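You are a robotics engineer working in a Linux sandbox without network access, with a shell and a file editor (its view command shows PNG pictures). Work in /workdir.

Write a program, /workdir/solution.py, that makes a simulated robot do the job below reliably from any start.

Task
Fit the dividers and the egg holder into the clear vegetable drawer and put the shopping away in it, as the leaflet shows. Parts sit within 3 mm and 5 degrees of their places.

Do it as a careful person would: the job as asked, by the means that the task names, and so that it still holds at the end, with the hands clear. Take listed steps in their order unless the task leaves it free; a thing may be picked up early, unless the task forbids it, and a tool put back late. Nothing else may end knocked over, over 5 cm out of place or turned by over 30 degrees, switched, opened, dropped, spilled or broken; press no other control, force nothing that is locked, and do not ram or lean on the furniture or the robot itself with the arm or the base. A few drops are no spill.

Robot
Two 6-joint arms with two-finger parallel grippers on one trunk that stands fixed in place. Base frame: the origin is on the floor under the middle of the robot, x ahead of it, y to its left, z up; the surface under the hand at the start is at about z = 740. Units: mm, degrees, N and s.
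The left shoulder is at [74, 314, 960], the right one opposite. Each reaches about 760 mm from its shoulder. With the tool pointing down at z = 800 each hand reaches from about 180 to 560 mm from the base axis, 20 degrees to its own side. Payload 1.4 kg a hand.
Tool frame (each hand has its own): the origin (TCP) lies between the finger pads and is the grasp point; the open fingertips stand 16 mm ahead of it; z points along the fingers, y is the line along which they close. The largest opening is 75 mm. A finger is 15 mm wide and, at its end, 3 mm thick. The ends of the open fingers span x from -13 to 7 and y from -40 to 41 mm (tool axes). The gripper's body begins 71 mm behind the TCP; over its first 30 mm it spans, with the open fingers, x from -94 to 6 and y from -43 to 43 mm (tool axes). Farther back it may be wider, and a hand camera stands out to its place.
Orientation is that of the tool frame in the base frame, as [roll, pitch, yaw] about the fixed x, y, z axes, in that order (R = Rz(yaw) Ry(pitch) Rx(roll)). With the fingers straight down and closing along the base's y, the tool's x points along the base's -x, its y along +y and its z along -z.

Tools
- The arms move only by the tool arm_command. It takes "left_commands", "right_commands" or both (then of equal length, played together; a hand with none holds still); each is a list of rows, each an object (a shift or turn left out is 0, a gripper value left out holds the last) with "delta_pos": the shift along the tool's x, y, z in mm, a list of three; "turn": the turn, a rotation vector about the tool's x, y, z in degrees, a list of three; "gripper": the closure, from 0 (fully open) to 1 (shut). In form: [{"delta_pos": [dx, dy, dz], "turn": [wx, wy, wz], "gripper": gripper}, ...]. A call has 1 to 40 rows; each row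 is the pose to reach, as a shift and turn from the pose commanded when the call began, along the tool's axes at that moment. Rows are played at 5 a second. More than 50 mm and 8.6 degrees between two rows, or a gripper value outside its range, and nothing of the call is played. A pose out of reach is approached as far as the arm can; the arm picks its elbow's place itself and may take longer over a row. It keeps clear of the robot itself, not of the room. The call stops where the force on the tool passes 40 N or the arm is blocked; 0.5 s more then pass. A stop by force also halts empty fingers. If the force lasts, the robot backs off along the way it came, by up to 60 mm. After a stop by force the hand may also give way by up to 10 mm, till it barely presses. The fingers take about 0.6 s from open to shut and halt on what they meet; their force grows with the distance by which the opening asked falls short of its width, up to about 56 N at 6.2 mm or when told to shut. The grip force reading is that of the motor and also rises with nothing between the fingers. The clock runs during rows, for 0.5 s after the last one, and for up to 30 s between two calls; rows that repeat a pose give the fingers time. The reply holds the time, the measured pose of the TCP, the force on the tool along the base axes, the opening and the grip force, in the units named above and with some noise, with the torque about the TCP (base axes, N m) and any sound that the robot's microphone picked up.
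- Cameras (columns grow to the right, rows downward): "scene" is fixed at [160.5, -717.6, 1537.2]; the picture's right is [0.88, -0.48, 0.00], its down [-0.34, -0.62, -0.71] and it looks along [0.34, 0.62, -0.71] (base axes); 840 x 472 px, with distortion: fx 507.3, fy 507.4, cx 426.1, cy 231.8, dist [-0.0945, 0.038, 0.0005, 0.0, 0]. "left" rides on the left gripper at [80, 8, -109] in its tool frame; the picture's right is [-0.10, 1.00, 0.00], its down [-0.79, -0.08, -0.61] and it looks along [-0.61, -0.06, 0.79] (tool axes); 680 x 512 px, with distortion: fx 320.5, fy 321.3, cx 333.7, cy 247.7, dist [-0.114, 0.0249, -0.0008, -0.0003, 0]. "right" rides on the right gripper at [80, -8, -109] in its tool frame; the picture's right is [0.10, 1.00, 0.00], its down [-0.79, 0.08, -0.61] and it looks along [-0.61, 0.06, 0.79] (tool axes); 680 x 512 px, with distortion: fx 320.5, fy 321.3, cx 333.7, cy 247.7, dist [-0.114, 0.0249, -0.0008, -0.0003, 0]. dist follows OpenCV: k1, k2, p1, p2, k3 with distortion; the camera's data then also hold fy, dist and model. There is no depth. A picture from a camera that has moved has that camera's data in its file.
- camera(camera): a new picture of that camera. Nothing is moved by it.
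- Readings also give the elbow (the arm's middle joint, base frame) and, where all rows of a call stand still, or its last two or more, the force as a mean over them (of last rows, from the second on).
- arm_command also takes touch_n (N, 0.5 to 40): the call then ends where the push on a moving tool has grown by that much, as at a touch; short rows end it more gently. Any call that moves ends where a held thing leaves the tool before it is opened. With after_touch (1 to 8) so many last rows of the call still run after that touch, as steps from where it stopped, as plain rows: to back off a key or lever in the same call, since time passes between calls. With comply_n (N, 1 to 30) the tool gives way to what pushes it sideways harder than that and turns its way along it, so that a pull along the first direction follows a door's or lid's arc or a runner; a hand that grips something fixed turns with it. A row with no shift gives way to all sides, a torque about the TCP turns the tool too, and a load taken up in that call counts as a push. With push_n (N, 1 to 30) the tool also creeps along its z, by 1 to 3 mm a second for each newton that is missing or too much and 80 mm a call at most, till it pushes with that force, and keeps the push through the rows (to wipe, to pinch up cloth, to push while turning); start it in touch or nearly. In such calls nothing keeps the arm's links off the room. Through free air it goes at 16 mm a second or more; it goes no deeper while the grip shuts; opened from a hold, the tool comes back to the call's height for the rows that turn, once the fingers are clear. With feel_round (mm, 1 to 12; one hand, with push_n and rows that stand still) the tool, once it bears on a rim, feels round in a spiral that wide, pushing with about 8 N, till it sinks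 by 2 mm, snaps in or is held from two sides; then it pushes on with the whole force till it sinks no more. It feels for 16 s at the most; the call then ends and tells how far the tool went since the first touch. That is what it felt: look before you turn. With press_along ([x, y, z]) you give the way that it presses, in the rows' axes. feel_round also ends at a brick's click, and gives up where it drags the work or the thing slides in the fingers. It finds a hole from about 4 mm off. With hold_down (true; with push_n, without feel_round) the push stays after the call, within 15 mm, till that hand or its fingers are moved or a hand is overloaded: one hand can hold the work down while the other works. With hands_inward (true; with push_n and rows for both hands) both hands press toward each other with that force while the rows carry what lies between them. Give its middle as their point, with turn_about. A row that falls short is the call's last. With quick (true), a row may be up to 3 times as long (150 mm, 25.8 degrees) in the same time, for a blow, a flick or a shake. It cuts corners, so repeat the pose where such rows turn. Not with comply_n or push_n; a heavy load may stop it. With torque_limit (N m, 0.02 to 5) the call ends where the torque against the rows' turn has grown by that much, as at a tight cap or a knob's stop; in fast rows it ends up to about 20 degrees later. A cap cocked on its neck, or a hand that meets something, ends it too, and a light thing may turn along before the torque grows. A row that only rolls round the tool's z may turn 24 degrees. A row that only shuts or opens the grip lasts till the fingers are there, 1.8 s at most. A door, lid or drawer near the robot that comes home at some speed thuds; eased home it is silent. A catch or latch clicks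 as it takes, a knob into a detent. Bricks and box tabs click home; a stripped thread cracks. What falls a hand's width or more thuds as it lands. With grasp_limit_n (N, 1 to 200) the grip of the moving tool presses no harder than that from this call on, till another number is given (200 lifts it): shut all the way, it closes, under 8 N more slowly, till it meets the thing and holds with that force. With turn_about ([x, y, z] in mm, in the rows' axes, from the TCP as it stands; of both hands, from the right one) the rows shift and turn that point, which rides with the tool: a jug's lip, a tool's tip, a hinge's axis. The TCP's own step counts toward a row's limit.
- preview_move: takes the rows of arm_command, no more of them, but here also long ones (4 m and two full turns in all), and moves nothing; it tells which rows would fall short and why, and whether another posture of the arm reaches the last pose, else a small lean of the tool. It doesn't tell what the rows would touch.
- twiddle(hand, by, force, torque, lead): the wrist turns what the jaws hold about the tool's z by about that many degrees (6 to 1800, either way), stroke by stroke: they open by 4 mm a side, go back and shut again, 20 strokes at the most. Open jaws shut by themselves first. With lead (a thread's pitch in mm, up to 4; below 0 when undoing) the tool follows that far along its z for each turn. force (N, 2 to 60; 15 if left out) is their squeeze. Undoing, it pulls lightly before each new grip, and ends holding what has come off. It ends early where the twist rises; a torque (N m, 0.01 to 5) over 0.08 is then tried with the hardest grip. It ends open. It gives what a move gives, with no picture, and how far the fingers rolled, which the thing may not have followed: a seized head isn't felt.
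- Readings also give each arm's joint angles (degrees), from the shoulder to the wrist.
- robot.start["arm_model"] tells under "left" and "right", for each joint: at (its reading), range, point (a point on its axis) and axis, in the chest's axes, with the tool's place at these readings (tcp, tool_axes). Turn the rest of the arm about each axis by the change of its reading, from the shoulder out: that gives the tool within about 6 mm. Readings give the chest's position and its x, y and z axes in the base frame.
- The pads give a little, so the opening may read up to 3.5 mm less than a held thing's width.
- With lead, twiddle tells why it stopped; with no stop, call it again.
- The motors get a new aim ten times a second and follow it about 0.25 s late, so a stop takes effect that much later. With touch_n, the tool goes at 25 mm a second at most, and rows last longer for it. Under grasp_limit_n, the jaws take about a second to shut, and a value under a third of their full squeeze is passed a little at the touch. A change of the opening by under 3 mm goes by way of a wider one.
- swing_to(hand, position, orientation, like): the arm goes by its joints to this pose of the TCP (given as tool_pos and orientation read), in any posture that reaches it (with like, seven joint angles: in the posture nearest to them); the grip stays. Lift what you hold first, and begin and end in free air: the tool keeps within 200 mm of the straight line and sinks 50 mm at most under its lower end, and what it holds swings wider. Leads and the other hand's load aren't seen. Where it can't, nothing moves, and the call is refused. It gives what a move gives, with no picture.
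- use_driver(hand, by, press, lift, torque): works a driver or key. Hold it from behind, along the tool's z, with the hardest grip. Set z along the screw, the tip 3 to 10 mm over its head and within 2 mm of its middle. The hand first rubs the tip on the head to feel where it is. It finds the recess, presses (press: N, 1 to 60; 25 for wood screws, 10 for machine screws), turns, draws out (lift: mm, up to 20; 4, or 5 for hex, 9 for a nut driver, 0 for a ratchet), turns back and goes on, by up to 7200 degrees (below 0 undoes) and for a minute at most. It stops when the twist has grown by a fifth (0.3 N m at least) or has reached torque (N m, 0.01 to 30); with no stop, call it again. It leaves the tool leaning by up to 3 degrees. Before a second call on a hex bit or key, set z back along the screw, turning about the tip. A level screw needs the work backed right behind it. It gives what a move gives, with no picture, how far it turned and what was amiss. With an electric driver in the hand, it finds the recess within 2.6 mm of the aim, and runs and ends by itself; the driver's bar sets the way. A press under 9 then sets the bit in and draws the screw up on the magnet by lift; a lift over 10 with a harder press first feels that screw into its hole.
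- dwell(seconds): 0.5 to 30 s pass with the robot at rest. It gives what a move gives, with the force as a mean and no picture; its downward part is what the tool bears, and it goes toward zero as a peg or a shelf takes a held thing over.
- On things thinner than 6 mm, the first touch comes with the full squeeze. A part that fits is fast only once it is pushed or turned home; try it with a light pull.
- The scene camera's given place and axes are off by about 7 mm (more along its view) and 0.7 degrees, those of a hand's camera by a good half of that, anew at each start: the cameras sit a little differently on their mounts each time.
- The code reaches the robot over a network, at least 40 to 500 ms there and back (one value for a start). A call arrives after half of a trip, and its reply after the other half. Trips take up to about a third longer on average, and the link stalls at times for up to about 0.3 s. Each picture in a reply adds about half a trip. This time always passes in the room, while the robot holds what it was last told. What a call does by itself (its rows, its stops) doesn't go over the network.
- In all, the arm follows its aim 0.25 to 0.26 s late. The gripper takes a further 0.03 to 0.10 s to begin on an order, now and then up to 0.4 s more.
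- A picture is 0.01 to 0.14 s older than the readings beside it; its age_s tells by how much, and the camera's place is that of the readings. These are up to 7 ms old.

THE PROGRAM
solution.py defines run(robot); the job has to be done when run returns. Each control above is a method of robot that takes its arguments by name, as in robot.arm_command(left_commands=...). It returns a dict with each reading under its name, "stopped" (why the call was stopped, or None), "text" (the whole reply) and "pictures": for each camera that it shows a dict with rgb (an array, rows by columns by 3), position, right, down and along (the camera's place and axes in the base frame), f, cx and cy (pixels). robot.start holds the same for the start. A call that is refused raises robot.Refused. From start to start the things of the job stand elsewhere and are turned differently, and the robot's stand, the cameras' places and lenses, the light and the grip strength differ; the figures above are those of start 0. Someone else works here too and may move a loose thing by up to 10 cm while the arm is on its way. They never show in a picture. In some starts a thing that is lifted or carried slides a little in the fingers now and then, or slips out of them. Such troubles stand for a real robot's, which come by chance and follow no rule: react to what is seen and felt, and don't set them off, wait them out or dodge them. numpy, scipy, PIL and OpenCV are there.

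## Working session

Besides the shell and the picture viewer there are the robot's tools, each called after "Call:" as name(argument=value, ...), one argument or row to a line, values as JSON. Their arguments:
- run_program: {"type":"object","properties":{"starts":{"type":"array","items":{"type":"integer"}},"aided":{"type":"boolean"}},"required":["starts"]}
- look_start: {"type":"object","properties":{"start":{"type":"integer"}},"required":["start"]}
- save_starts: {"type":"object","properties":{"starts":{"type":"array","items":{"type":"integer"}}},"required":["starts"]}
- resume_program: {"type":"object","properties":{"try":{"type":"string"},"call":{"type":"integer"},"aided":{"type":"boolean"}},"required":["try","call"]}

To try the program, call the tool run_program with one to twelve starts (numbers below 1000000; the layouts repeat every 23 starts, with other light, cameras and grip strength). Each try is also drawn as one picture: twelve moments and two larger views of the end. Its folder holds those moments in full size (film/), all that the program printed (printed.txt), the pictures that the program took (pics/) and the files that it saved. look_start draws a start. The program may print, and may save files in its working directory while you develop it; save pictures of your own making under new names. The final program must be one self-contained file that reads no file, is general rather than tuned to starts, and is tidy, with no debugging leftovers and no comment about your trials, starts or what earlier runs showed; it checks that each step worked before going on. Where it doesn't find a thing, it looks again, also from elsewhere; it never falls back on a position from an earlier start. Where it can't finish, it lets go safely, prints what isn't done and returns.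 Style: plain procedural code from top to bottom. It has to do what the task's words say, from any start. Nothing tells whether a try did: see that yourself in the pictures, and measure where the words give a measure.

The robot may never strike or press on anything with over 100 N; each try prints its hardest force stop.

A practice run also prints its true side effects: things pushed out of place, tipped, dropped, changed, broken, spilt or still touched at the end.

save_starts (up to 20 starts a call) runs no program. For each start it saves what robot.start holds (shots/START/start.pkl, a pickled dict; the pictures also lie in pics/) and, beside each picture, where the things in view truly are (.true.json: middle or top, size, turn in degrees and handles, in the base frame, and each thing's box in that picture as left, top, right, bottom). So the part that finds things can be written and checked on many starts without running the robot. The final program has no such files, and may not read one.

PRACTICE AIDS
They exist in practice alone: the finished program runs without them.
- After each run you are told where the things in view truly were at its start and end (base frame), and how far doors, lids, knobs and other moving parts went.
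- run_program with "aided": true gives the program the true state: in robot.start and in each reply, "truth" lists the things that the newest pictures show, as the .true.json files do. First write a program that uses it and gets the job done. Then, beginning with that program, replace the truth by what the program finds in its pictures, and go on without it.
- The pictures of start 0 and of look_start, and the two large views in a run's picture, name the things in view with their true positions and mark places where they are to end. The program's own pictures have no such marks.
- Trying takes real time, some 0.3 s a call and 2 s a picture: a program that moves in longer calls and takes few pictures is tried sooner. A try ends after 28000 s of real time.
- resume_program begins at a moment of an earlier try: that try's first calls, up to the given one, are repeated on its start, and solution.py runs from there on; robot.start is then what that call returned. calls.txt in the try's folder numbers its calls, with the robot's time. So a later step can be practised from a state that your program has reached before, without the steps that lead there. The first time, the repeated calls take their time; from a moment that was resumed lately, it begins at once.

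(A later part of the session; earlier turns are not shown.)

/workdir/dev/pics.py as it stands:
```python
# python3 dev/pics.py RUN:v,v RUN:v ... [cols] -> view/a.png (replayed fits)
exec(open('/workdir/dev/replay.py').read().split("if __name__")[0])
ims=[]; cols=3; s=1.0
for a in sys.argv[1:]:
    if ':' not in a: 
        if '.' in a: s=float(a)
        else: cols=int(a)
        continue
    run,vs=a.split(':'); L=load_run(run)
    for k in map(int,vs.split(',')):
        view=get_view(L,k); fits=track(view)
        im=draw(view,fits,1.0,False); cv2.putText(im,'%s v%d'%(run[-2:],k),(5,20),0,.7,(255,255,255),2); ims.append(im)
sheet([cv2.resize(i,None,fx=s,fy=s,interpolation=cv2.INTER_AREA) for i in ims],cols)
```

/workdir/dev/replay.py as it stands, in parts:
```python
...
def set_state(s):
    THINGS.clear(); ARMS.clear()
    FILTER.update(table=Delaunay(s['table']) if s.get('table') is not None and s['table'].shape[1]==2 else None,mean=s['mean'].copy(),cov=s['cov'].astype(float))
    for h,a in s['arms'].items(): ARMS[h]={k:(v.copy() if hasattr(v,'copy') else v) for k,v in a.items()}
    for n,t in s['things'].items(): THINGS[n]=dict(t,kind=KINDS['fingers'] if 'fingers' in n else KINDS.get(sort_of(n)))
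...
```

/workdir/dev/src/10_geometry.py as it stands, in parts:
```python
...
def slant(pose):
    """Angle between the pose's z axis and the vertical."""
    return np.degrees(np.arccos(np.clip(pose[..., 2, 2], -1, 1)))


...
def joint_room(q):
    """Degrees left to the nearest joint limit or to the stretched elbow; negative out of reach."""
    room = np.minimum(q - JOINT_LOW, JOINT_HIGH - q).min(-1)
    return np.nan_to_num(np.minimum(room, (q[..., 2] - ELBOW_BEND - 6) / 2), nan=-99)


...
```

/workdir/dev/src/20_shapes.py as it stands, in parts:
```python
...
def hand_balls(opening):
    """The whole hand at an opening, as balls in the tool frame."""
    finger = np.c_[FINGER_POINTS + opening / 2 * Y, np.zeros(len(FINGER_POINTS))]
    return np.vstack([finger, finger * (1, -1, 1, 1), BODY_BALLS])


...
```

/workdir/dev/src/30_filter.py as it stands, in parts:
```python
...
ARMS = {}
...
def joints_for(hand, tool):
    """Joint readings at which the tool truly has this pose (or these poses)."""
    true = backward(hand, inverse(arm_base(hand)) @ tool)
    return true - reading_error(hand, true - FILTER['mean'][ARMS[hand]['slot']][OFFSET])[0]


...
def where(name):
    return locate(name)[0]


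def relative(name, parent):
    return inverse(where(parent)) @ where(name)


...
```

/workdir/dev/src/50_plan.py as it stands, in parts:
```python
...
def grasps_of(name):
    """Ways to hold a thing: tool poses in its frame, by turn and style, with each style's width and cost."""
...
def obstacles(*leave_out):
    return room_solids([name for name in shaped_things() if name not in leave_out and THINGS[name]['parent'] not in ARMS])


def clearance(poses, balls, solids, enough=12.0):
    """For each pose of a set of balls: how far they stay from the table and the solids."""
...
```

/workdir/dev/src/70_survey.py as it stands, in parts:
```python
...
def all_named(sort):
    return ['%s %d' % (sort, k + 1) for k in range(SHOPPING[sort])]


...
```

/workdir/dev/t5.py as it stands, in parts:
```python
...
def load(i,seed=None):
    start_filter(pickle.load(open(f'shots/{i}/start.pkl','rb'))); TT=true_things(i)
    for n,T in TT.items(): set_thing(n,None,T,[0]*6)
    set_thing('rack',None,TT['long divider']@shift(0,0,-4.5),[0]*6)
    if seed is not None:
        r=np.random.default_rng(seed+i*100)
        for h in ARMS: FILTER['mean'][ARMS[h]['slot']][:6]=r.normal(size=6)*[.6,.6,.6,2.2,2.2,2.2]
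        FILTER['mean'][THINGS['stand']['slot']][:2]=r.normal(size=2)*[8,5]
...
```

```bash
cd /workdir && python3 - <<'EOF'
import pickle,numpy as np
np.set_printoptions(suppress=True,precision=1,linewidth=200)
L=pickle.load(open('runs/023_start77/log.pkl','rb'))
for k in range(227,235):
    p=L['plays'][k]; r=p['reply']
    print(k+1,p['hand'],len(p['tools']),p['gripper'],p['options'],r['time_s'],r['left_tool_pos'],r['left_grip_width'],r['left_grasp_force'],r['stopped'])
    if k>=231: print(p['tools'][:,:3,3])
EOF
cat dev/slips.py; python3 dev/slips.py 023; python3 dev/pics.py 023_start77:86,87,88 3 0.8
```

```text
228 left 5 None {} 568.4 [464.9, 545.8, 798.2] 66.8 0.0 None
229 left 6 None {} 570.3 [468.8, 543.8, 777.2] 66.8 0.1 None
230 left 2 1.0 {'grasp_limit_n': 10} 572.0 [468.3, 545.1, 777.9] 50.4 0.1 None
231 left 2 1.0 {'grasp_limit_n': 10} 573.1 [468.0, 545.6, 777.3] 40.9 12.7 None
232 left 2 1.0 {'grasp_limit_n': 10} 574.3 [468.2, 545.4, 777.5] 40.9 12.6 None
[[468.3 544.6 777.5]
 [468.3 544.6 777.5]]
233 left 6 None {} 577.0 [470.8, 544.7, 825.1] 24.8 0.0 stopped in row 6 (left hand): the held thing left the tool; the commanded pose is now the measured one
[[471.5 547.1 795.9]
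 [472.  547.1 807.7]
 [472.1 546.9 819.2]
 [472.1 546.7 826. ]
 [472.1 546.6 829.4]
 [472.1 546.5 830.6]]
234 left 2 0.808 {'grasp_limit_n': 200} 579.3 [470.8, 545.0, 825.4] 14.7 0.1 None
[[470.8 544.7 825.1]
 [470.8 544.7 825.1]]
235 left 5 None {} 581.0 [467.1, 546.4, 857.7] 14.7 0.0 None
[[471.  547.2 841.6]
 [470.1 548.3 852.7]
 [469.5 548.7 859.1]
 [469.2 548.9 862.3]
 [469.1 549.  863.4]]
import pickle,glob,sys,numpy as np
for d in sorted(glob.glob('/workdir/runs/%s*/log.pkl'%sys.argv[1])):
    L=pickle.load(open(d,'rb'))
    for i,p in enumerate(L['plays']):
        if p['reply']['stopped']:
            h=p['hand']; pos=np.array(p['reply'][h+'_tool_pos'])
            before=[v for v in L['views'] if v['play']<=i][-1]; after=[v for v in L['views'] if v['play']>i][:3]
            gp=np.array(L['plays'][i-1]['reply'][h+'_tool_pos'])
            held=after[0]['state']['things'] if after else {}
            lost=[n for n,t in held.items() if t.get('lost')]
            odd=[(x['name'],x['centre'],x['tilt']) for v in after[-1:] for x in v['truth'] or [] if np.hypot(*(np.array(x['centre'][:2])-pos[:2]))<60]
            print(d.split('/')[3],'call',i+1,p['reply']['stopped'][:60][14:],'rise %.0f'%(pos[2]-gp[2]),lost,pos.round(),odd)
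023_start77 call 233  6 (left hand): the held thing left the tool;  rise 48 ['egg 3'] [471. 545. 825.] []
023_start82 call 307  12 (right hand): the held thing left the tool rise 80 ['mandarin 1'] [ 529. -396.  903.] [('mandarin', [479.0, -383.0, 766.0], 123)]
023_start82 call 355  15 (right hand): the held thing left the tool rise 92 ['mandarin 4'] [ 567. -245.  914.] [('mandarin', [555.0, -187.0, 769.0], 98)]
023_start89 call 333  6 (right hand): the held thing left the tool; rise 8 ['mandarin 4'] [ 763. -474.  779.] [('mandarin', [780.0, -464.0, 760.0], 0)]
023_start89 call 370  8 (right hand): the held thing left the tool; rise 75 ['rice cake 2'] [ 372. -597.  843.] []
```

View /workdir/view/a.png

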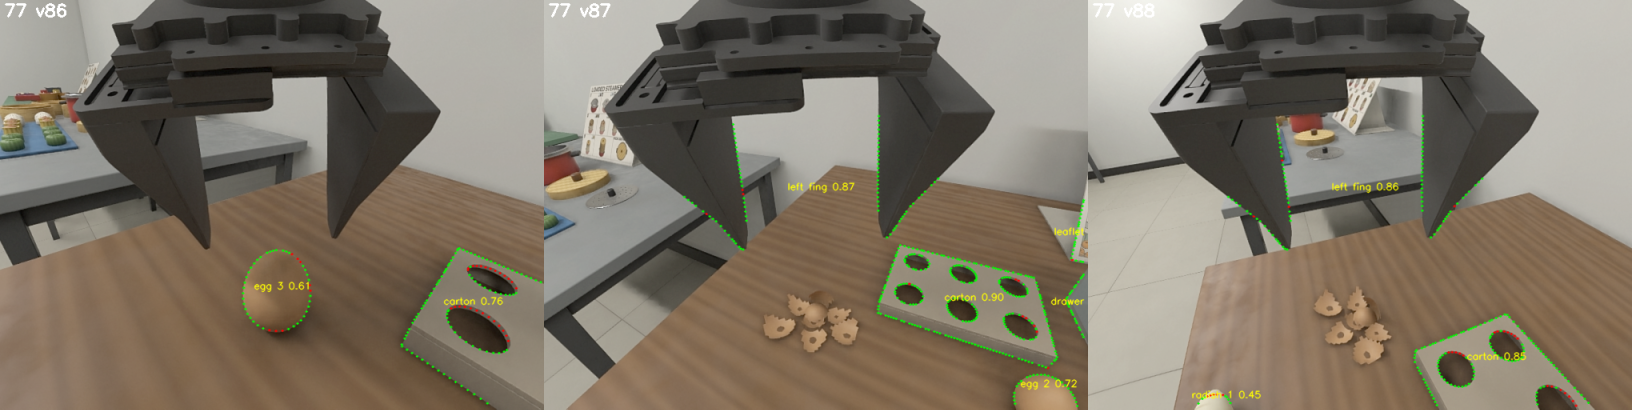

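```bash
cd /workdir && for r in 016 019 020; do python3 dev/slips.py $r; done | cut -c1-220; grep -h "heard" runs/0*/debug.txt | sed -E 's/.*\[/[/' | sort | uniq -c
```

```text
016_start0 call 259  2 (right hand): the held thing left the tool; rise -1 [] [ 662. -185.  768.] [('mandarin', [697.0, -173.0, 760.0], 0)]
016_start0 call 318  4 (right hand): the held thing left the tool; rise 9 ['mandarin 3'] [ 686. -148.  872.] [('mandarin', [714.0, -152.0, 760.0], 0)]
016_start0 call 341  4 (right hand): the held thing left the tool; rise 24 ['mandarin 3'] [ 701. -167.  792.] [('mandarin', [713.0, -150.0, 760.0], 0)]
016_start0 call 459  9 (right hand): the held thing left the tool; rise 92 [] [ 464. -555.  897.] []
016_start3 call 420  6 (right hand): the held thing left the tool; rise 40 [] [ 674. -505.  858.] []
019_start51 call 44  9 (left hand): the held thing left the tool;  rise 82 ['long divider'] [350.  12. 891.] []
019_start51 call 499  9 (left hand): the held thing left the tool;  rise 77 ['long divider'] [568.  44. 884.] [('brown egg', [531.0, 51.0, 782.0], 5)]
020_start46 call 152  8 (left hand): the held thing left the tool;  rise 60 ['egg 4'] [703. 364. 829.] [('brown egg', [706.0, 356.0, 768.0], 0)]
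020_start47 call 224  9 (left hand): the held thing left the tool;  rise 65 ['egg 3'] [659. 247. 831.] [('brown egg', [662.0, 251.0, 768.0], 0)]
020_start48 call 256  9 (left hand): the held thing left the tool;  rise 86 ['egg 1'] [553. 171. 866.] [('brown egg', [548.0, 174.0, 778.0], 26)]
020_start52 call 313  11 (right hand): the held thing left the tool rise 8 ['mandarin 2'] [ 710. -564.  795.] [('mandarin', [743.0, -571.0, 760.0], 0)]
020_start56 call 429  15 (right hand): the held thing left the tool rise 91 ['radish 1'] [499.  67. 904.] [('brown egg', [480.0, 31.0, 782.0], 6)]
020_start59 call 313  5 (right hand): the held thing left the tool; rise 6 ['mandarin 4'] [ 588. -529.  779.] [('mandarin', [610.0, -534.0, 760.0], 0)]
020_start66 call 329  5 (right hand): the held thing left the tool; rise 8 ['mandarin 3'] [ 759. -452.  780.] [('mandarin', [790.0, -462.0, 760.0], 0)]
020_start66 call 391  8 (right hand): the held thing left the tool; rise 70 ['bottle 1'] [ 653. -374.  894.] []
      1 ['heard: crash']
      2 ['heard: thud']
```

```bash
cd /workdir && python3 - <<'EOF'
import pickle,glob,numpy as np
np.set_printoptions(suppress=True,precision=1,linewidth=200)
for d in sorted(glob.glob('/workdir/runs/02[03]*/log.pkl'))+sorted(glob.glob('/workdir/runs/016*/log.pkl')):
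    L=pickle.load(open(d,'rb')); P=L['plays']
    for i,p in enumerate(P):
        if p['reply']['stopped'] and 'left the tool' in p['reply']['stopped']:
            h=p['hand']; j=i-1
            while P[j]['gripper'] is None: j-=1
            z0=P[j]['reply'][h+'_tool_pos'][2]
            row=int(p['reply']['stopped'].split('row ')[1].split()[0])
            print(d.split('/')[3],'calls since grip',i-j,'grip %.1f F %.1f'%(P[j]['reply'][h+'_grip_width'],P[j]['reply'][h+'_grasp_force']),'before %.1f'%P[i-1]['reply'][h+'_grip_width'],'after %.1f'%p['reply'][h+'_grip_width'],'row',row,'of',len(p['tools']),'dt %.1f'%(p['reply']['time_s']-P[i-1]['reply']['time_s']),'rise',(p['tools'][:row,2,3]-z0)[-6:],'end %.0f'%(p['reply'][h+'_tool_pos'][2]-z0), [l for l in p['reply']['text'].split('\n') if 'heard' in l])
EOF
```

```text
020_start46 calls since grip 1 grip 41.4 F 14.1 before 41.4 after 22.9 row 8 of 9 dt 2.3 rise [33.4 44.3 54.8 65.2 71.4 74.6] end 60 []
020_start47 calls since grip 1 grip 42.0 F 14.2 before 42.0 after 25.4 row 9 of 9 dt 2.8 rise [42.7 53.2 63.6 69.8 73.  74. ] end 65 []
020_start48 calls since grip 1 grip 41.8 F 12.2 before 41.8 after 25.8 row 9 of 9 dt 2.7 rise [56.  67.7 79.4 86.5 90.  91.1] end 86 []
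020_start52 calls since grip 1 grip 47.2 F 10.2 before 47.2 after 33.3 row 11 of 24 dt 2.8 rise [7.6 7.6 7.6 7.6 7.6 7.6] end 8 []
020_start56 calls since grip 2 grip 50.1 F 18.7 before 50.1 after 32.0 row 15 of 22 dt 3.8 rise [128.2 130.9 133.6 136.4 139.2 142.1] end 135 []
020_start59 calls since grip 2 grip 49.5 F 3.8 before 49.5 after 34.3 row 5 of 5 dt 1.5 rise [7.2 7.2 7.2 7.3 7.3] end 7 []
020_start66 calls since grip 1 grip 48.5 F 4.3 before 48.5 after 34.8 row 5 of 6 dt 1.9 rise [ 8.   8.9  9.8 10.3 10.6] end 8 []
020_start66 calls since grip 2 grip 37.2 F 15.1 before 37.2 after 18.5 row 8 of 15 dt 2.6 rise [105.5 110.1 114.7 119.2 123.8 128.3] end 118 []
023_start77 calls since grip 1 grip 40.9 F 12.6 before 40.9 after 24.8 row 6 of 6 dt 2.7 rise [18.4 30.2 41.7 48.5 51.9 53.1] end 48 ['heard: crash']
023_start82 calls since grip 2 grip 50.2 F 6.0 before 50.2 after 40.0 row 12 of 24 dt 3.4 rise [147.3 144.  140.9 138.1 135.5 133.2] end 140 ['heard: thud']
023_start82 calls since grip 2 grip 49.8 F 6.0 before 49.8 after 39.8 row 15 of 24 dt 3.7 rise [122.5 129.5 136.4 143.  149.5 155.7] end 141 []
023_start89 calls since grip 1 grip 48.1 F 9.1 before 48.1 after 38.3 row 6 of 6 dt 2.3 rise [ 8.1  9.  10.  10.6 10.9 11. ] end 8 []
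023_start89 calls since grip 1 grip 49.9 F 5.7 before 49.9 after 32.8 row 8 of 9 dt 2.3 rise [44.2 55.6 67.  78.3 85.2 88.6] end 75 []
016_start0 calls since grip 5 grip 75.0 F 0.1 before 75.0 after 30.8 row 2 of 2 dt 3.3 rise [-95.2 -95.2] end -92 []
016_start0 calls since grip 2 grip 44.0 F 8.5 before 44.0 after 33.8 row 4 of 24 dt 1.6 rise [102.  106.3 110.7 115.2] end 105 []
016_start0 calls since grip 1 grip 42.2 F 6.9 before 42.2 after 31.2 row 4 of 11 dt 1.5 rise [ 9.9 24.3 36.4 48.7] end 24 []
016_start0 calls since grip 1 grip 34.8 F 13.4 before 34.8 after 15.0 row 9 of 20 dt 2.3 rise [ 53.5  70.   86.  101.3 116.  130.1] end 92 []
016_start3 calls since grip 1 grip 32.8 F 14.8 before 32.8 after 21.2 row 6 of 24 dt 1.7 rise [ 2.1 16.6 30.8 44.8 58.4 71.7] end 40 []
```

```bash
cd /workdir && cat dev/trace.py; python3 dev/trace.py 023_start69,023_start70,023_start71,023_start75,023_start77,023_start82,023_start89,023_start91 'egg holder' | cut -c1-200
```

```text
# python3 dev/trace.py RUN 'egg holder' -> true positions (drawer frame) when they change
import pickle,glob,sys,numpy as np
def trace(run,name,out=True):
    L=pickle.load(open(glob.glob('/workdir/runs/%s*'%run)[0]+'/log.pkl','rb')); D=None; last=None; res=[]
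    for k,v in enumerate(L['views']):
        t=v['truth'] or []
        for x in t:
            if x['name']=='vegetable drawer': D=x
        if D is None: continue
        a=np.radians(D['yaw']+90); R=np.array([[np.cos(a),np.sin(a)],[-np.sin(a),np.cos(a)]])
        for x in t:
            if x['name']==name:
                p=R@(np.array(x['centre'][:2])-D['centre'][:2])-(6,0); s=(round(p[0],1),round(p[1],1),x['foot_top_z'][0],(x['yaw']-D['yaw']-90+90)%180-90,x['tilt'])
                if s!=last and s[2]<746 and abs(s[1])<190: res.append('v%d(%.0f,%.0f,y%.0f)'%(k,s[0],s[1],s[3]))
                last=s
    return res
if __name__=='__main__':
    for r in sys.argv[1].split(','): print(r,' '.join(trace(r,sys.argv[2])))
023_start69 v67(-38,125,y-90) v75(-38,129,y-90) v82(-38,128,y-90)
023_start70 v71(-38,125,y-90)
023_start71 v83(-37,126,y-90) v121(-35,122,y89) v163(-36,122,y88) v180(-36,123,y89) v181(-37,124,y89) v184(-37,126,y89)
023_start75 v62(-38,125,y-90) v68(-38,125,y89) v73(-38,124,y89) v83(-37,124,y89)
023_start77 v62(-36,125,y-90) v69(-36,124,y-90) v79(-37,124,y-90) v193(-36,124,y-90) v210(-37,123,y-90) v211(-37,124,y-90) v213(-37,124,y89) v214(-35,128,y88) v217(-36,129,y89) v218(-36,128,y-90) v221
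023_start82 v59(-40,126,y-90) v62(-38,126,y-90) v69(-39,126,y-90)
023_start89 v62(-40,126,y-90) v68(-38,126,y-90)
023_start91 v71(-39,125,y-90) v105(-38,124,y89) v199(-38,123,y89) v220(-38,125,y89)
```

```bash
cd /workdir && sed -n 43,86p runs/023_start69/debug.txt | cut -c1-220; sed -n 288,320p runs/023_start69/debug.txt | cut -c1-220
```

```text
>> long divider to drawer left cost 7.3 [6.3 0.  0. ] at [361.  44.] grasp [94.24 -0.   61.41] tilt 45 call 35 view 16
  v16 l: drar=0.70/2.6/177 !ric2=0.41/0.4/18
  v17 l: drar=0.70/1.7/169 !ric2=0.36/0.2/13
   at grasp, miss [ 0.33 -0.36 -0.33 -0.01 -0.09  0.1 ] opening 28.6
   gripped 3.4 miss [ 0.87 -0.77 -0.25  0.11  0.03 -0.03]
  v18 l: drar=0.74/2.0/192
  strays {'long divider': np.float64(0.54)}
  v19 r: drar=0.66/1.9/124 lonr=0.62/1.2/159
   slid [-2.83 -0.    4.01 -0.33  9.1  -0.14] doubt [0.42 0.42 0.48 0.35 0.23 0.29] cost 0.9 ['left', 'right'] True
AGAIN there is no room to put the long divider down
AGAIN there is no room to put the long divider down
SETBACK there is no room to put the long divider down
  v20 l: drar=0.58/2.6/167 !ric2=0.40/0.2/14
  v21 r: drar=0.82/2.0/151 lonr=0.80/3.2/166
   slid [ 2.5   0.05 -3.15 -0.06  0.72  0.02] doubt [0.39 0.4  0.55 0.27 0.23 0.23] cost 0.0 ['left', 'right'] True
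  v22 r: drar=0.81/1.0/144 lonr=0.77/2.7/164 !egg6=0.40/0.5/18
   stage 88 off [ 1.27 -1.32  0.04  1.27  0.01 -1.71] doubt [0.44 0.46 0.51 0.24 0.2  0.2 ] True
  v23 r: drar=0.71/0.5/137 lonr=0.89/0.8/166 !egg6=0.36/0.4/14
   stage 72 off [ 1.42  1.4   0.47  1.43  1.75 -2.59] doubt [0.45 0.49 0.51 0.22 0.19 0.19] True
  v24 r: drar=0.82/0.5/137 lonr=0.89/2.0/164 !egg6=0.38/0.4/14
   stage 72 off [ 0.57 -0.03  0.31  0.58  0.41 -1.03] doubt [0.45 0.47 0.5  0.2  0.18 0.18] True
  v25 r: drar=0.59/0.3/119 lonr=0.92/2.7/154 !egg6=0.35/0.4/10
   stage 45 off [ 1.16  1.05 -0.35  1.17  1.38 -2.42] doubt [0.45 0.55 0.56 0.19 0.21 0.18] True
   at release, miss [-1.27 -0.94 -0.24  0.01 -0.1  -0.18]
  v26 r: drar=0.57/0.9/158
   ends [-0.36  0.01  0.09 -0.    0.01  0.06] in drawer [-173.97  -21.42    4.93] False
>> long divider to drawer left cost 7.2 [6.3 0.  0. ] at [361.  44.] grasp [94.24 -0.   61.41] tilt 45 call 59 view 27
  v27 l: drar=0.70/2.3/181 !ric2=0.40/0.1/22
  v28 l: drar=0.72/2.0/168 !ric2=0.37/0.4/14
   at grasp, miss [-1.61 -0.26 -0.23 -0.09 -0.51 -0.  ] opening 28.3
   gripped 3.4 miss [-1.45 -0.61  0.03  0.03 -0.32 -0.07]
  v29 l: drar=0.74/2.7/193
  v30 r: drar=0.70/1.9/111 lonr=0.78/0.7/160
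   slid [ 0.44  0.05 -0.72 -0.3   0.2   0.25] doubt [0.37 0.39 0.46 0.31 0.19 0.23] cost 0.9 ['left', 'right'] True
  v31 r: drar=0.70/1.2/113 lonr=0.81/2.6/158
   stage 88 off [-1.24 -0.32 -0.   -1.24  0.81 -0.77] doubt [0.37 0.42 0.41 0.27 0.16 0.2 ] True
  v32 r: drar=0.72/0.8/111 lonr=0.80/0.7/162
   stage 72 off [-0.9  -0.92  2.34 -0.9  -0.39  1.32] doubt [0.38 0.45 0.43 0.25 0.16 0.18] True
  v33 r: drar=0.64/0.6/182 lonr=0.77/1.1/150
   stage 45 off [ 0.47 -0.05 -1.47  0.47 -0.38 -2.06] doubt [0.38 0.47 0.47 0.22 0.18 0.18] True
   at release, miss [-1.85 -0.71 -0.22 -0.1   0.18 -0.03]
  v34 r: drar=0.67/1.7/179
   ends [-0.88  0.07  0.03  0.26 -0.    0.1 ] in drawer [41.93 -0.88  3.03] True
>> short divider to drawer left cost 1.5 [0.6 0.2 0. ] at [319.  43.] grasp [ 1.53 -0.   57.71] tilt 40 call 81 view 35
>> mandarin 1 to drawer right cost 12.8 [2.5 1.4 5.5] at [ 580. -195.] grasp [-4.62  1.65 27.63] tilt 24 call 327 view 119
  v119 r: drar=0.79/3.1/85
  v120 r: drar=0.77/3.7/69
   at grasp, miss [ 2.12  0.79  1.45 -0.04  0.05  0.05] opening 60.3
   gripped 51.2 miss [ 2.42  0.97  0.99  0.01  0.2  -0.06]
AGAIN there is no room to put the mandarin 1 down
AGAIN there is no room to put the mandarin 1 down
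SETBACK there is no room to put the mandarin 1 down
  v121 r: drar=0.78/3.9/87 man1=0.65/0.6/29
   slid [-0.18 -0.05  0.77  0.   -0.03  0.02] doubt [1.63 0.61 1.04 0.71 2.41 0.82] cost 4.8 ['right'] True
  v122 r: drar=0.79/2.1/54 !rad1=0.38/0.8/31 man1=0.65/0.6/29
   stage 22 off [-0.22  2.12 -1.51 -0.22  2.1  -1.5 ] doubt [1.57 0.66 0.93 0.7  2.3  0.81] True
   at release, miss [ 0.26  0.07 -1.14 -0.04 -0.1   0.1 ]
   ends [-0.58  0.33  0.    0.    0.    0.  ] in drawer [ -35.15 -345.9     0.12] False
  v123 r: 
  v124 r: 
mandarin 1 0.76(500,-280,740,0,t0) 0.15(505,-300,740,0,t0) 0.15(485,-295,740,0,t0) 0.13(520,-275,740,0,t0) 0.11(505,-260,740,0,t0)
  found mandarin 1 [ 498.77 -282.27  739.66] tilt 0 was [ 499.43 -280.34  765.  ]
>> mandarin 1 to drawer right cost 14.3 [2.5 2.6 5.4] at [ 499. -282.] grasp [-4.9  -0.03 27.63] tilt 24 call 347 view 125
  v125 r: drar=0.79/3.2/90
  v126 r: drar=0.77/3.6/78 !cro2=0.38/1.1/12
   at grasp, miss [-1.4   1.04 -1.31 -0.06 -0.03  0.07] opening 59.0
   gripped 50.7 miss [-0.85  1.59 -0.73 -0.08 -0.11 -0.04]
  v127 r: drar=0.69/1.1/198 !rad1=0.15/0.1/20 man1=0.78/0.9/30
   slid [-0.16 -0.04  1.4   0.07  0.42 -0.01] doubt [1.63 0.66 0.98 1.07 2.34 0.83] cost 7.8 ['right'] True
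  v128 r: drar=0.64/2.0/130 man1=0.56/0.6/15 !egg4=0.37/0.2/13
   stage 22 off [-1.84  2.61 -1.41 -1.84  2.46 -1.25] doubt [1.67 0.65 0.91 1.08 2.36 0.85] True
  v129 r: drar=0.65/0.9/126 man1=0.55/0.4/15
   stage 22 off [-0.95  2.15 -0.51 -0.95  2.06 -0.38] doubt [1.7  0.66 0.9  1.1  2.4  0.86] True
   at release, miss [0.7  1.98 0.95 0.   0.25 0.04]
  v130 r: drar=0.65/1.3/175
   ends [ 0.03  2.07  0.03  1.18  1.38 -0.  ] in drawer [  1.73 -30.94   3.03] True
>> rice cake 1 to drawer right cost 3.2 [0.8 0.  1.5] at [ 430. -393.] grasp [ 3.48 -0.   26.28] tilt 15 call 365 view 131
```

```bash
cd /workdir && sed -n 163,195p runs/023_start69/debug.txt | cut -c1-220; echo; grep -n -B16 -A6 " v121 " runs/023_start71/debug.txt | cut -c1-200; echo; sed -n 376,412p runs/023_start69/debug.txt | cut -c1-250
```

```text
>> egg 6 to egg holder left cost 3.3 [1.8 0.9 0. ] at [721. 464.] grasp [-5.79 -1.02 27.32] tilt 50 call 170 view 70
  v70 l: 
  v71 l: 
   at grasp, miss [ 3.48 -1.01  0.59  0.08  0.58 -0.07] opening 67.1
   gripped 41.6 miss [-2.69  0.23 -0.4  -0.06 -0.31 -0.04]
  strays {'egg 6': np.float64(0.55)}
  v72 l: drar=0.60/3.0/159 egg6=0.62/1.9/35
   slid [-1.86 -0.18  8.18  0.1  -4.46 -0.02] doubt [3.04 0.73 0.45 1.13 5.46 0.7 ] cost 0.2 ['left'] True
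  v73 l: drar=0.59/2.2/171 egg6=0.65/0.8/34
   slid [-0.03 -0.08  0.42  0.08 -0.51 -0.03] doubt [2.5  0.61 0.45 1.03 5.06 0.72] cost 0.3 ['left'] True
  v74 l: drar=0.68/2.1/97 !egg6=0.25/1.1/13
   stage 22 off [-0.08 -0.38 -0.83 -0.08 -0.29 -0.62] doubt [2.61 0.65 0.65 1.04 5.12 0.73] False
   at release, miss [ 0.83 -1.31 -0.18  0.19  0.16  0.05]
  v75 l: drar=0.62/1.3/150
   ends [-0.55  0.01  0.05  0.12  2.1   0.  ] in drawer [-37.64 101.49  15.07] True
>> egg 5 to egg holder left cost 1.7 [1. 0. 0.] at [593. 545.] grasp [-4.1  -2.37 29.2 ] tilt 30 call 189 view 76
  strays {'egg 4': np.float64(0.44)}
  v76 l: 
  v77 l: 
   at grasp, miss [ 0.98  0.08 -0.23  0.11  0.21 -0.13] opening 67.6
   gripped 41.6 miss [ 0.37 -0.73 -0.08  0.03  0.06 -0.08]
  v78 l: drar=0.83/2.0/100 !egg4=0.20/0.3/16 egg5=0.74/1.3/33
   slid [ 0.92  0.04 -1.26  0.02  2.27 -0.01] doubt [1.02 0.73 0.48 1.41 2.29 0.62] cost 0.6 ['left'] True
  v79 l: drar=0.61/1.7/81 egg5=0.51/0.8/24
   stage 22 off [-1.53  0.04 -1.82 -1.53  0.1  -1.46] doubt [0.99 0.7  0.42 1.42 2.33 0.61] True
  v80 l: drar=0.58/2.9/84 egg5=0.53/0.7/26
   stage 22 off [-0.53  1.49 -1.28 -0.53  1.53 -1.  ] doubt [0.99 0.69 0.4  1.43 2.38 0.61] True
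  v81 l: drar=0.59/2.2/86 egg5=0.50/0.5/27
   stage 22 off [-1.3   0.61 -0.48 -1.3   0.59 -0.13] doubt [1.   0.69 0.39 1.45 2.42 0.61] True
   at release, miss [-0.04 -0.57 -0.18 -0.2   0.17 -0.12]
  v82 l: drar=0.83/2.0/104 !egg4=0.30/0.6/10
   ends [ 1.2   0.63 -0.46  2.61 -4.43 -0.  ] in drawer [-37.25 157.39  14.56] True
>> egg 3 to egg holder left cost 2.0 [1. 0. 0.] at [515. 532.] grasp [ 0.73 -2.48 30.77] tilt 8 call 207 view 83

264-  v114 l: drar=0.75/2.3/211 !shor=0.37/0.1/9
265-   ends [ 0.66 -0.71 -0.38 -2.69 -2.62  0.  ] in drawer [-84.79 151.49  14.86] True
266->> egg 3 to egg holder left cost 6.2 [2. 0. 0.] at [397. 362.] grasp [-3.81 -4.2  32.27] tilt 26 call 282 view 115
267-  v115 l: 
268-  v116 l: 
269-   at grasp, miss [-0.31  0.52 -0.4   0.11  0.02  0.22] opening 67.2
270-   gripped 40.7 miss [ 0.51  1.23 -0.48  0.01  0.21  0.19]
271-  v117 l: drar=0.67/0.5/80 egg3=0.81/1.7/31
272-   slid [ 1.23  0.16 -1.01 -0.16  1.5  -0.01] doubt [0.9  0.8  0.56 1.64 1.91 0.65] cost 3.4 ['left'] True
273-  v118 l: drar=0.66/1.5/82 egg3=0.72/0.8/26
274-   stage 22 off [-1.36 -1.74 -1.57 -1.35 -1.83 -1.18] doubt [0.8  0.71 0.5  1.59 1.86 0.64] True
275-  v119 l: drar=0.68/1.9/81 egg3=0.72/0.5/26
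276-   stage 22 off [-1.54  0.31  0.29 -1.53  0.26  0.57] doubt [0.75 0.66 0.49 1.56 1.83 0.63] True
277-  v120 l: drar=0.68/3.1/83 !shor=0.36/0.6/10 egg3=0.75/0.5/27
278-   stage 22 off [-1.07  0.32 -0.71 -1.07  0.21 -0.39] doubt [0.73 0.64 0.48 1.54 1.8  0.63] True
279-   at release, miss [ 1.75  1.01  0.85 -0.05  0.26 -0.06]
280:  v121 l: drar=0.55/1.1/94
281-   ends [ 0.78  0.51 -0.04  1.75 -2.87 -0.  ] in drawer [ 11.64 150.32  14.96] True
282->> mandarin 4 to drawer right cost 5.3 [2.3 2.4 0.1] at [ 720. -472.] grasp [-2.79 -0.06 25.51] tilt 55 call 299 view 122
283-  strays {'mandarin 2': np.float64(0.65)}
284-  v122 r: !bot2=0.13/0.4/18
285-  v123 r: 
286-   at grasp, miss [-0.43 -0.86 -0.88 -0.09  0.03 -0.07] opening 74.5

   slid [ 1.51 -0.09  0.06  0.32 -0.88 -0.12] doubt [0.41 0.94 0.39 1.37 0.46 0.61] cost 2.5 ['right'] True
  v154 r: drar=0.72/0.4/65 !shor=0.05/1.0/17 bot2=0.50/0.5/21
   stage 22 off [-0.4   2.62 -1.36 -0.4   2.61 -1.32] doubt [0.45 1.17 0.37 1.4  0.45 0.62] True
  v155 r: drar=0.71/0.8/69 !shor=0.06/0.6/17 bot2=0.49/0.5/21
   stage 22 off [-0.38  1.59 -2.26 -0.38  1.52 -2.25] doubt [0.46 1.33 0.36 1.42 0.45 0.62] True
   at release, miss [ 0.47  1.12 -1.49 -0.01  0.06 -0.16]
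  v156 r: drar=0.75/0.8/96
   ends [-0.56  0.91  0.23 -0.02 -0.05  0.03] in drawer [  84.45 -147.21    3.23] True
  v157 l: 
  v158 l: 
  v159 r: 
  v160 r: 
  strays {'cross divider 1': np.float64(0.5)}
  v161 l: eggr=0.67/1.5/72
SETBACK no way to take it was found
  v162 l: eggr=0.66/0.9/66
SETBACK no way to take it was found
  v163 l: eggr=0.62/2.1/65
SETBACK no way to take it was found
  v164 l: 
  strays {'egg holder': np.float64(0.42)}
  v165 l: !egg1=0.19/0.8/29 !egg2=0.16/0.4/26 !egg3=0.13/0.4/29 !egg5=0.31/1.0/26 !egg6=0.20/1.0/31
  v166 r: 
  v167 r: 
  strays {'egg holder': np.float64(0.32), 'egg 1': np.float64(0.22), 'egg 2': np.float64(0.27), 'egg 3': np.float64(0.19), 'egg 5': np.float64(0.33), 'egg 6': np.float64(0.33)}
  v168 l: eggr=0.66/1.1/64
SETBACK no way to take it was found
  strays {'long divider': np.float64(0.49)}
  v169 l: eggr=0.64/1.2/67
SETBACK no way to take it was found
  v170 l: eggr=0.66/2.0/68
SETBACK no way to take it was found
  v171 l: 
  v172 l: !shor=0.39/0.9/13
  v173 r: 
  v174 r: 
END {'egg holder': np.False_} {'long divider': [42.2, 1.4, -0.2, 90.0, 0.2], 'short divider': [79.2, -51.4, -0.6, -179.7, 0.7], 'cross divider 1': [-37.8, -62.0, 1.1, -179.6, 0.1], 'cross divider 2': [-37.6, 62.8, 3.9, -179.4, 0.1], 'egg holder': [-3
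```

```bash
cd /workdir && python3 dev/pics.py 023_start69:72,73,74,75 023_start71:119,120 3 0.8
```

```text
  strays {'cross divider 1': np.float64(0.48)}
```

View /workdir/view/a.png

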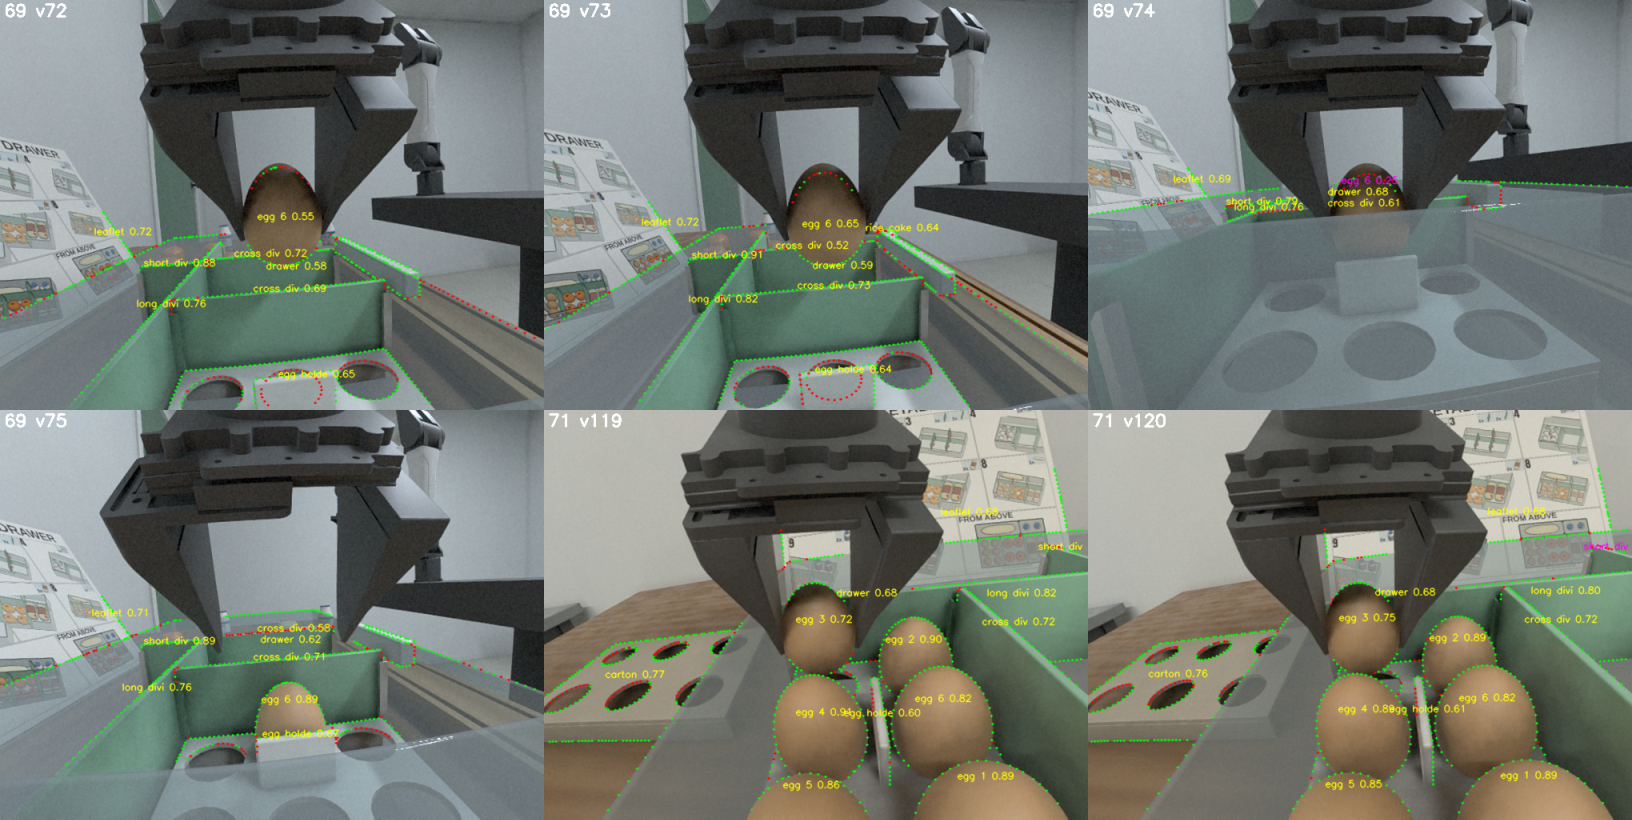

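```bash
cd /workdir && cat > dev/t21.py <<'EOF'
exec(open('/workdir/dev/t15.py').read().rsplit('\nif __name__',1)[0])
L=pickle.load(open('/workdir/runs/023_start69/log.pkl','rb'))
set_state(L['end'])
print(relative('egg holder','drawer')[:3,3])
for e in all_named('egg'): print(e,relative(e,'egg holder')[:3,3],relative(e,'egg holder')[:3,2])
name='egg holder'
held,widths,costs=grasps_of(name)
tools=(where(name)@held).reshape(-1,4,4)
for hand in ARMS:
    room=joint_room(joints_for(hand,tools)); 
    for op in (11.4,8,):
        cl=clearance(tools,hand_balls(op),obstacles(name))
        ok=np.flatnonzero(room>2); best=ok[np.argsort(-cl[ok])[:6]]
        for b in best: print(hand,op,held.reshape(-1,4,4)[b][:3,3],'tilt %.0f'%(180-slant(tools[b])),'clear %.1f room %.0f'%(cl[b],room[b]),costs[b%len(costs)])
EOF
python3 dev/t21.py; grep -n "egg holder'\]\|KINDS\['egg'\]\|'egg':" -A7 dev/src/20_shapes.py | head -60
```

```text
[-37.93 128.97   4.45]
egg 1 [-46.37  27.86  10.77] [-0.02 -0.05  1.  ]
egg 2 [ 47.34 -27.08   9.68] [-0.02 -0.    1.  ]
egg 3 [-47.18 -27.16  10.96] [ 0.02 -0.    1.  ]
egg 4 [49.09 29.3  10.71] [-0.11 -0.11  0.99]
egg 5 [ 0.68 30.33 10.84] [-0.02 -0.17  0.99]
egg 6 [  0.57 -23.89  10.4 ] [-0.03 -0.16  0.99]
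left 11.4 [-25.25   0.    52.91] tilt 40 clear -0.5 room 48 9.579478869830055
left 11.4 [-24.52   0.    53.68] tilt 35 clear -0.9 room 51 9.407603869830055
left 11.4 [-22.9    0.    52.07] tilt 45 clear -1.2 room 44 9.782603869830055
left 11.4 [-23.73   0.    54.39] tilt 30 clear -1.2 room 48 9.266978869830055
left 11.4 [-22.25   0.    52.91] tilt 40 clear -1.4 room 49 9.579478869830055
left 11.4 [-22.88   0.    55.03] tilt 25 clear -1.6 room 45 9.157603869830055
left 8 [-25.25   0.    52.91] tilt 40 clear 1.0 room 48 9.579478869830055
left 8 [-24.52   0.    53.68] tilt 35 clear 0.7 room 51 9.407603869830055
left 8 [-22.9    0.    52.07] tilt 45 clear 0.5 room 44 9.782603869830055
left 8 [-23.73   0.    54.39] tilt 30 clear 0.4 room 48 9.266978869830055
left 8 [-22.25   0.    52.91] tilt 40 clear 0.2 room 49 9.579478869830055
left 8 [-22.88   0.    55.03] tilt 25 clear 0.0 room 45 9.157603869830055
right 11.4 [-27.39   0.    49.27] tilt 60 clear -6.8 room 8 10.579478869830055
right 11.4 [-24.39   0.    49.27] tilt 60 clear -7.0 room 7 10.579478869830055
right 11.4 [-11.39   0.    46.27] tilt 60 clear -7.1 room 3 4.579478869830055
right 11.4 [-23.93   0.    47.27] tilt 60 clear -8.3 room 7 8.946825808605565
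right 11.4 [-20.93   0.    47.27] tilt 60 clear -8.3 room 6 8.946825808605565
right 11.4 [-18.39   0.    46.27] tilt 60 clear -8.7 room 6 5.345103869830055
right 8 [-27.39   0.    49.27] tilt 60 clear -5.3 room 8 10.579478869830055
right 8 [-24.39   0.    49.27] tilt 60 clear -5.7 room 7 10.579478869830055
right 8 [-11.39   0.    46.27] tilt 60 clear -6.4 room 3 4.579478869830055
right 8 [-23.93   0.    47.27] tilt 60 clear -6.8 room 7 8.946825808605565
right 8 [-20.93   0.    47.27] tilt 60 clear -7.0 room 6 8.946825808605565
right 8 [-18.39   0.    46.27] tilt 60 clear -7.6 room 6 5.345103869830055
195:    'egg': round_kind(oval(21.1, 26.4, 2.13, 0.165) + (0, 1.6), 'shell',
196-                      [solid((21.5, 21.5, 23.5), (0, 0, 24), 21.5, 21.5), solid((17, 17, 17), (0, 0, 38), 17, 17)],
197-                      [((0, 0, 36), 'lit shell'), ((0, 0, 46), 'lit shell')], 0.3),
198-    'mandarin': round_kind(oval(25.7, 18.5, 3.3, 0.03) + (0, 2.1), 'peel', [solid((26.3, 26.3, 20), (0, 0, 20), 26.3, 14)],
199-                           [((x, y, 25), 'orange') for x, y in [(0, 0), *zip(*grid([-12, 12], [-12, 12]))]], 0.9),
200-    'bottle': kind_of([skin_edges(lathe(BOTTLE), 'bottle'), skin_edges(lathe(CAP), 'bottle')],
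201-                      [solid((19.5, 19.5, 26), (0, 0, 26), 19.5, 2), solid((14, 14, 10), (0, 0, 62), 14, 1)],
202-                      [((0, 0, 72), 'blue'), ((0, 0, 55), 'bottle'), ((0, 0, 30), 'bottle')]),
--
211:TOPPLES = {'egg': (22.5, [30, 60, 88]), 'bottle': (19.2, [90])}
212-
213-
214-def sort_of(name):
215-    """Things of one kind are told apart by a number after its name."""
216-    return name.rstrip(' 123456')
217-
218-
```

```bash
cd /workdir && grep -n -A34 ">> long divider" runs/023_start71/debug.txt | cut -c1-170 | head -44; echo;  grep -n -A40 ">> short divider" runs/023_start91/debug.txt | cut -c1-170 | head -44
```

```text
58:>> long divider to drawer right cost 1.3 [0.7 0.  0. ] at [ 346. -101.] grasp [-11.53   0.    58.71] tilt 40 call 56 view 22
59-  v22 r: drar=0.70/2.0/167
60-  v23 r: drar=0.64/1.3/178
61-   at grasp, miss [-0.37  1.46  0.84 -0.38  0.    0.13] opening 26.7
62-   gripped 3.5 miss [ 0.31  1.09  0.49 -0.25  0.08  0.23]
63-  v24 r: drar=0.76/1.0/189
64-  v25 l: drar=0.74/1.8/105 lonr=0.73/1.6/164
65-   slid [ 1.13 -0.06 -0.6   0.87  0.01 -0.17] doubt [0.36 0.33 0.43 0.27 0.16 0.19] cost 0.5 ['right', 'left'] True
66-  v26 l: drar=0.72/0.8/107 lonr=0.75/1.5/154
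67-   stage 88 off [-1.34 -0.63 -2.38 -1.33 -0.05  0.58] doubt [0.37 0.4  0.39 0.23 0.14 0.17] True
68-  v27 l: drar=0.71/0.4/110 lonr=0.83/3.7/158
69-   stage 72 off [-0.84  0.94 -2.56 -0.84  0.73 -0.62] doubt [0.37 0.42 0.4  0.21 0.14 0.16] True
70-  v28 l: drar=0.67/0.3/155 lonr=0.82/3.1/151
71-   stage 45 off [-0.65  0.1  11.85 -0.65  0.31 11.18] doubt [0.38 0.43 0.42 0.2  0.16 0.16] True
72-AGAIN the long divider does not go down
73-  strays {'drawer': np.float64(0.7)}
74-  v29 r: drar=0.73/2.5/193
75-  v30 l: drar=0.71/2.2/99 lonr=0.73/1.2/157
76-   slid [ 0.41  0.02 -0.08  0.11 -0.92  0.03] doubt [0.43 0.33 0.41 0.22 0.15 0.17] cost 1.1 ['right', 'left'] True
77-  v31 l: drar=0.69/1.0/108 lonr=0.77/4.8/154
78-   stage 88 off [ 1.69  2.13 -9.49  1.7   1.05 -6.66] doubt [0.39 0.4  0.38 0.2  0.14 0.16] True
79-  v32 l: drar=0.76/0.7/108 lonr=0.76/0.8/161
80-   stage 88 off [ 0.3  -0.44  2.13  0.3   0.18  2.76] doubt [0.37 0.39 0.37 0.2  0.13 0.15] True
81-  v33 l: drar=0.77/0.6/104 lonr=0.82/1.6/157
82-   stage 72 off [ 0.13  1.99 -1.32  0.14  0.99 -1.05] doubt [0.38 0.41 0.39 0.19 0.14 0.15] True
83-  v34 l: drar=0.75/0.4/105 lonr=0.69/1.7/159
84-   stage 72 off [-0.36  1.21 -0.23 -0.36  0.22  0.37] doubt [0.37 0.39 0.38 0.19 0.14 0.15] True
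85-  v35 l: drar=0.68/1.3/161 lonr=0.82/1.5/150
86-   stage 45 off [-0.89  0.72 11.45 -0.89  0.88 11.73] doubt [0.38 0.42 0.4  0.18 0.15 0.15] True
87-AGAIN the long divider does not go down
88-  v36 r: drar=0.70/3.3/189
89-  v37 l: drar=0.56/3.4/129 lonr=0.76/4.1/138
90-   slid [ 3.3   0.2   1.01  0.11 -0.17  0.09] doubt [0.4  0.3  0.45 0.21 0.16 0.15] cost 0.5 ['right', 'left'] True
91-  v38 l: drar=0.55/2.4/133 lonr=0.74/2.6/139
92-   stage 88 off [-0.23  1.52  3.34 -0.22  0.76  0.09] doubt [0.44 0.37 0.4  0.19 0.14 0.14] True

63:>> short divider to drawer right cost 4.2 [2.9 1.1 0. ] at [300.  -5.] grasp [-8.49  0.   64.66] tilt 45 call 57 view 25
64-  v25 r: drar=0.69/2.2/161
65-  v26 r: drar=0.72/1.7/178
66-   at grasp, miss [ 0.63  1.33  0.6  -0.11  0.1   0.15] opening 27.8
67-   gripped 2.9 miss [ 0.44  2.06  0.86 -0.24  0.21  0.08]
68-  v27 r: drar=0.71/1.4/128
69-  v28 l: drar=0.70/1.5/146 shor=0.75/1.9/41
70-   slid [-0.83 -0.08  1.08  0.99  1.28 -0.06] doubt [0.77 0.66 0.64 0.49 0.76 0.49] cost 0.2 ['right', 'left'] True
71-  v29 l: drar=0.70/0.9/150 shor=0.67/0.7/39
72-   stage 88 off [-1.06  1.27 -1.32 -1.06  1.14 -0.73] doubt [0.86 0.8  0.69 0.46 0.74 0.42] True
73-  v30 l: drar=0.70/0.9/141 shor=0.69/0.6/42
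74-   stage 72 off [-0.29  1.24  1.23 -0.28  1.08  0.56] doubt [0.82 0.8  0.67 0.41 0.67 0.39] True
75-  strays {'drawer': np.float64(0.67), 'long divider': np.float64(0.85)}
76-  v31 l: drar=0.69/0.9/133 shor=0.71/1.5/32
77-   stage 45 off [ 3.29  1.67 16.7   3.37  2.16 13.45] doubt [0.86 1.04 0.75 0.39 0.72 0.38] True
78-AGAIN the short divider does not go down
79-  v32 r: drar=0.75/1.1/127
80-  v33 l: drar=0.66/0.6/166 shor=0.76/0.8/46
81-   slid [-0.04 -0.04  0.42  0.22  0.63  0.  ] doubt [0.76 0.63 0.55 0.41 0.7  0.37] cost 0.2 ['right', 'left'] True
82-  v34 l: drar=0.66/0.5/166 shor=0.75/0.7/45
83-   stage 88 off [ 0.98 -0.77  2.59  0.98 -0.63  3.03] doubt [0.75 0.82 0.57 0.41 0.61 0.35] True
84-  v35 l: drar=0.66/0.6/165 shor=0.77/2.3/45
85-   stage 88 off [ 0.61 -2.84 -2.95  0.61 -2.61 -2.99] doubt [0.77 0.86 0.56 0.4  0.61 0.33] True
86-  v36 l: drar=0.66/0.4/165 shor=0.76/1.9/45
87-   stage 88 off [ 0.37 -0.18  1.81  0.37  0.07  1.6 ] doubt [0.76 0.86 0.56 0.39 0.57 0.31] True
88-  v37 l: drar=0.65/0.4/155 shor=0.76/1.3/46
89-   stage 72 off [-0.76  0.43 -2.17 -0.76  0.57 -1.81] doubt [0.76 0.87 0.58 0.38 0.58 0.3 ] True
90-  v38 l: drar=0.65/0.8/146 shor=0.80/1.1/38
91-   stage 45 off [-1.63 -0.46  5.35 -1.63 -0.51  5.45] doubt [0.78 0.84 0.58 0.35 0.6  0.3 ] True
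92-AGAIN the short divider does not go down
93-  v39 r: drar=0.72/0.8/126
94-  v40 l: drar=0.73/1.7/172 shor=0.76/0.5/44
95-   slid [ 0.08 -0.01  0.43 -0.04 -0.19  0.03] doubt [0.58 0.6  0.52 0.39 0.61 0.34] cost 0.2 ['right', 'left'] True
96-  v41 l: drar=0.73/0.8/171 shor=0.77/0.8/50
97-   stage 88 off [ 0.79  0.1  -2.72  0.79  0.17 -2.62] doubt [0.53 0.73 0.47 0.38 0.5  0.33] True
98-  v42 l: drar=0.73/0.6/167 shor=0.71/0.9/48
99-   stage 72 off [ 0.29 -0.21 -0.21  0.29  0.15 -0.58] doubt [0.57 0.79 0.49 0.37 0.53 0.33] True
100-  v43 l: drar=0.74/0.5/155 shor=0.74/0.7/35
101-   stage 45 off [-0.71 -0.55  4.81 -0.71 -0.37  4.83] doubt [0.67 0.84 0.55 0.37 0.6  0.33] True
102-  v44 l: drar=0.75/2.0/156 shor=0.73/1.0/36
103-   stage 45 off [-0.48 -0.79  3.58 -0.48 -0.64  3.25] doubt [0.69 0.84 0.55 0.36 0.62 0.33] True
```

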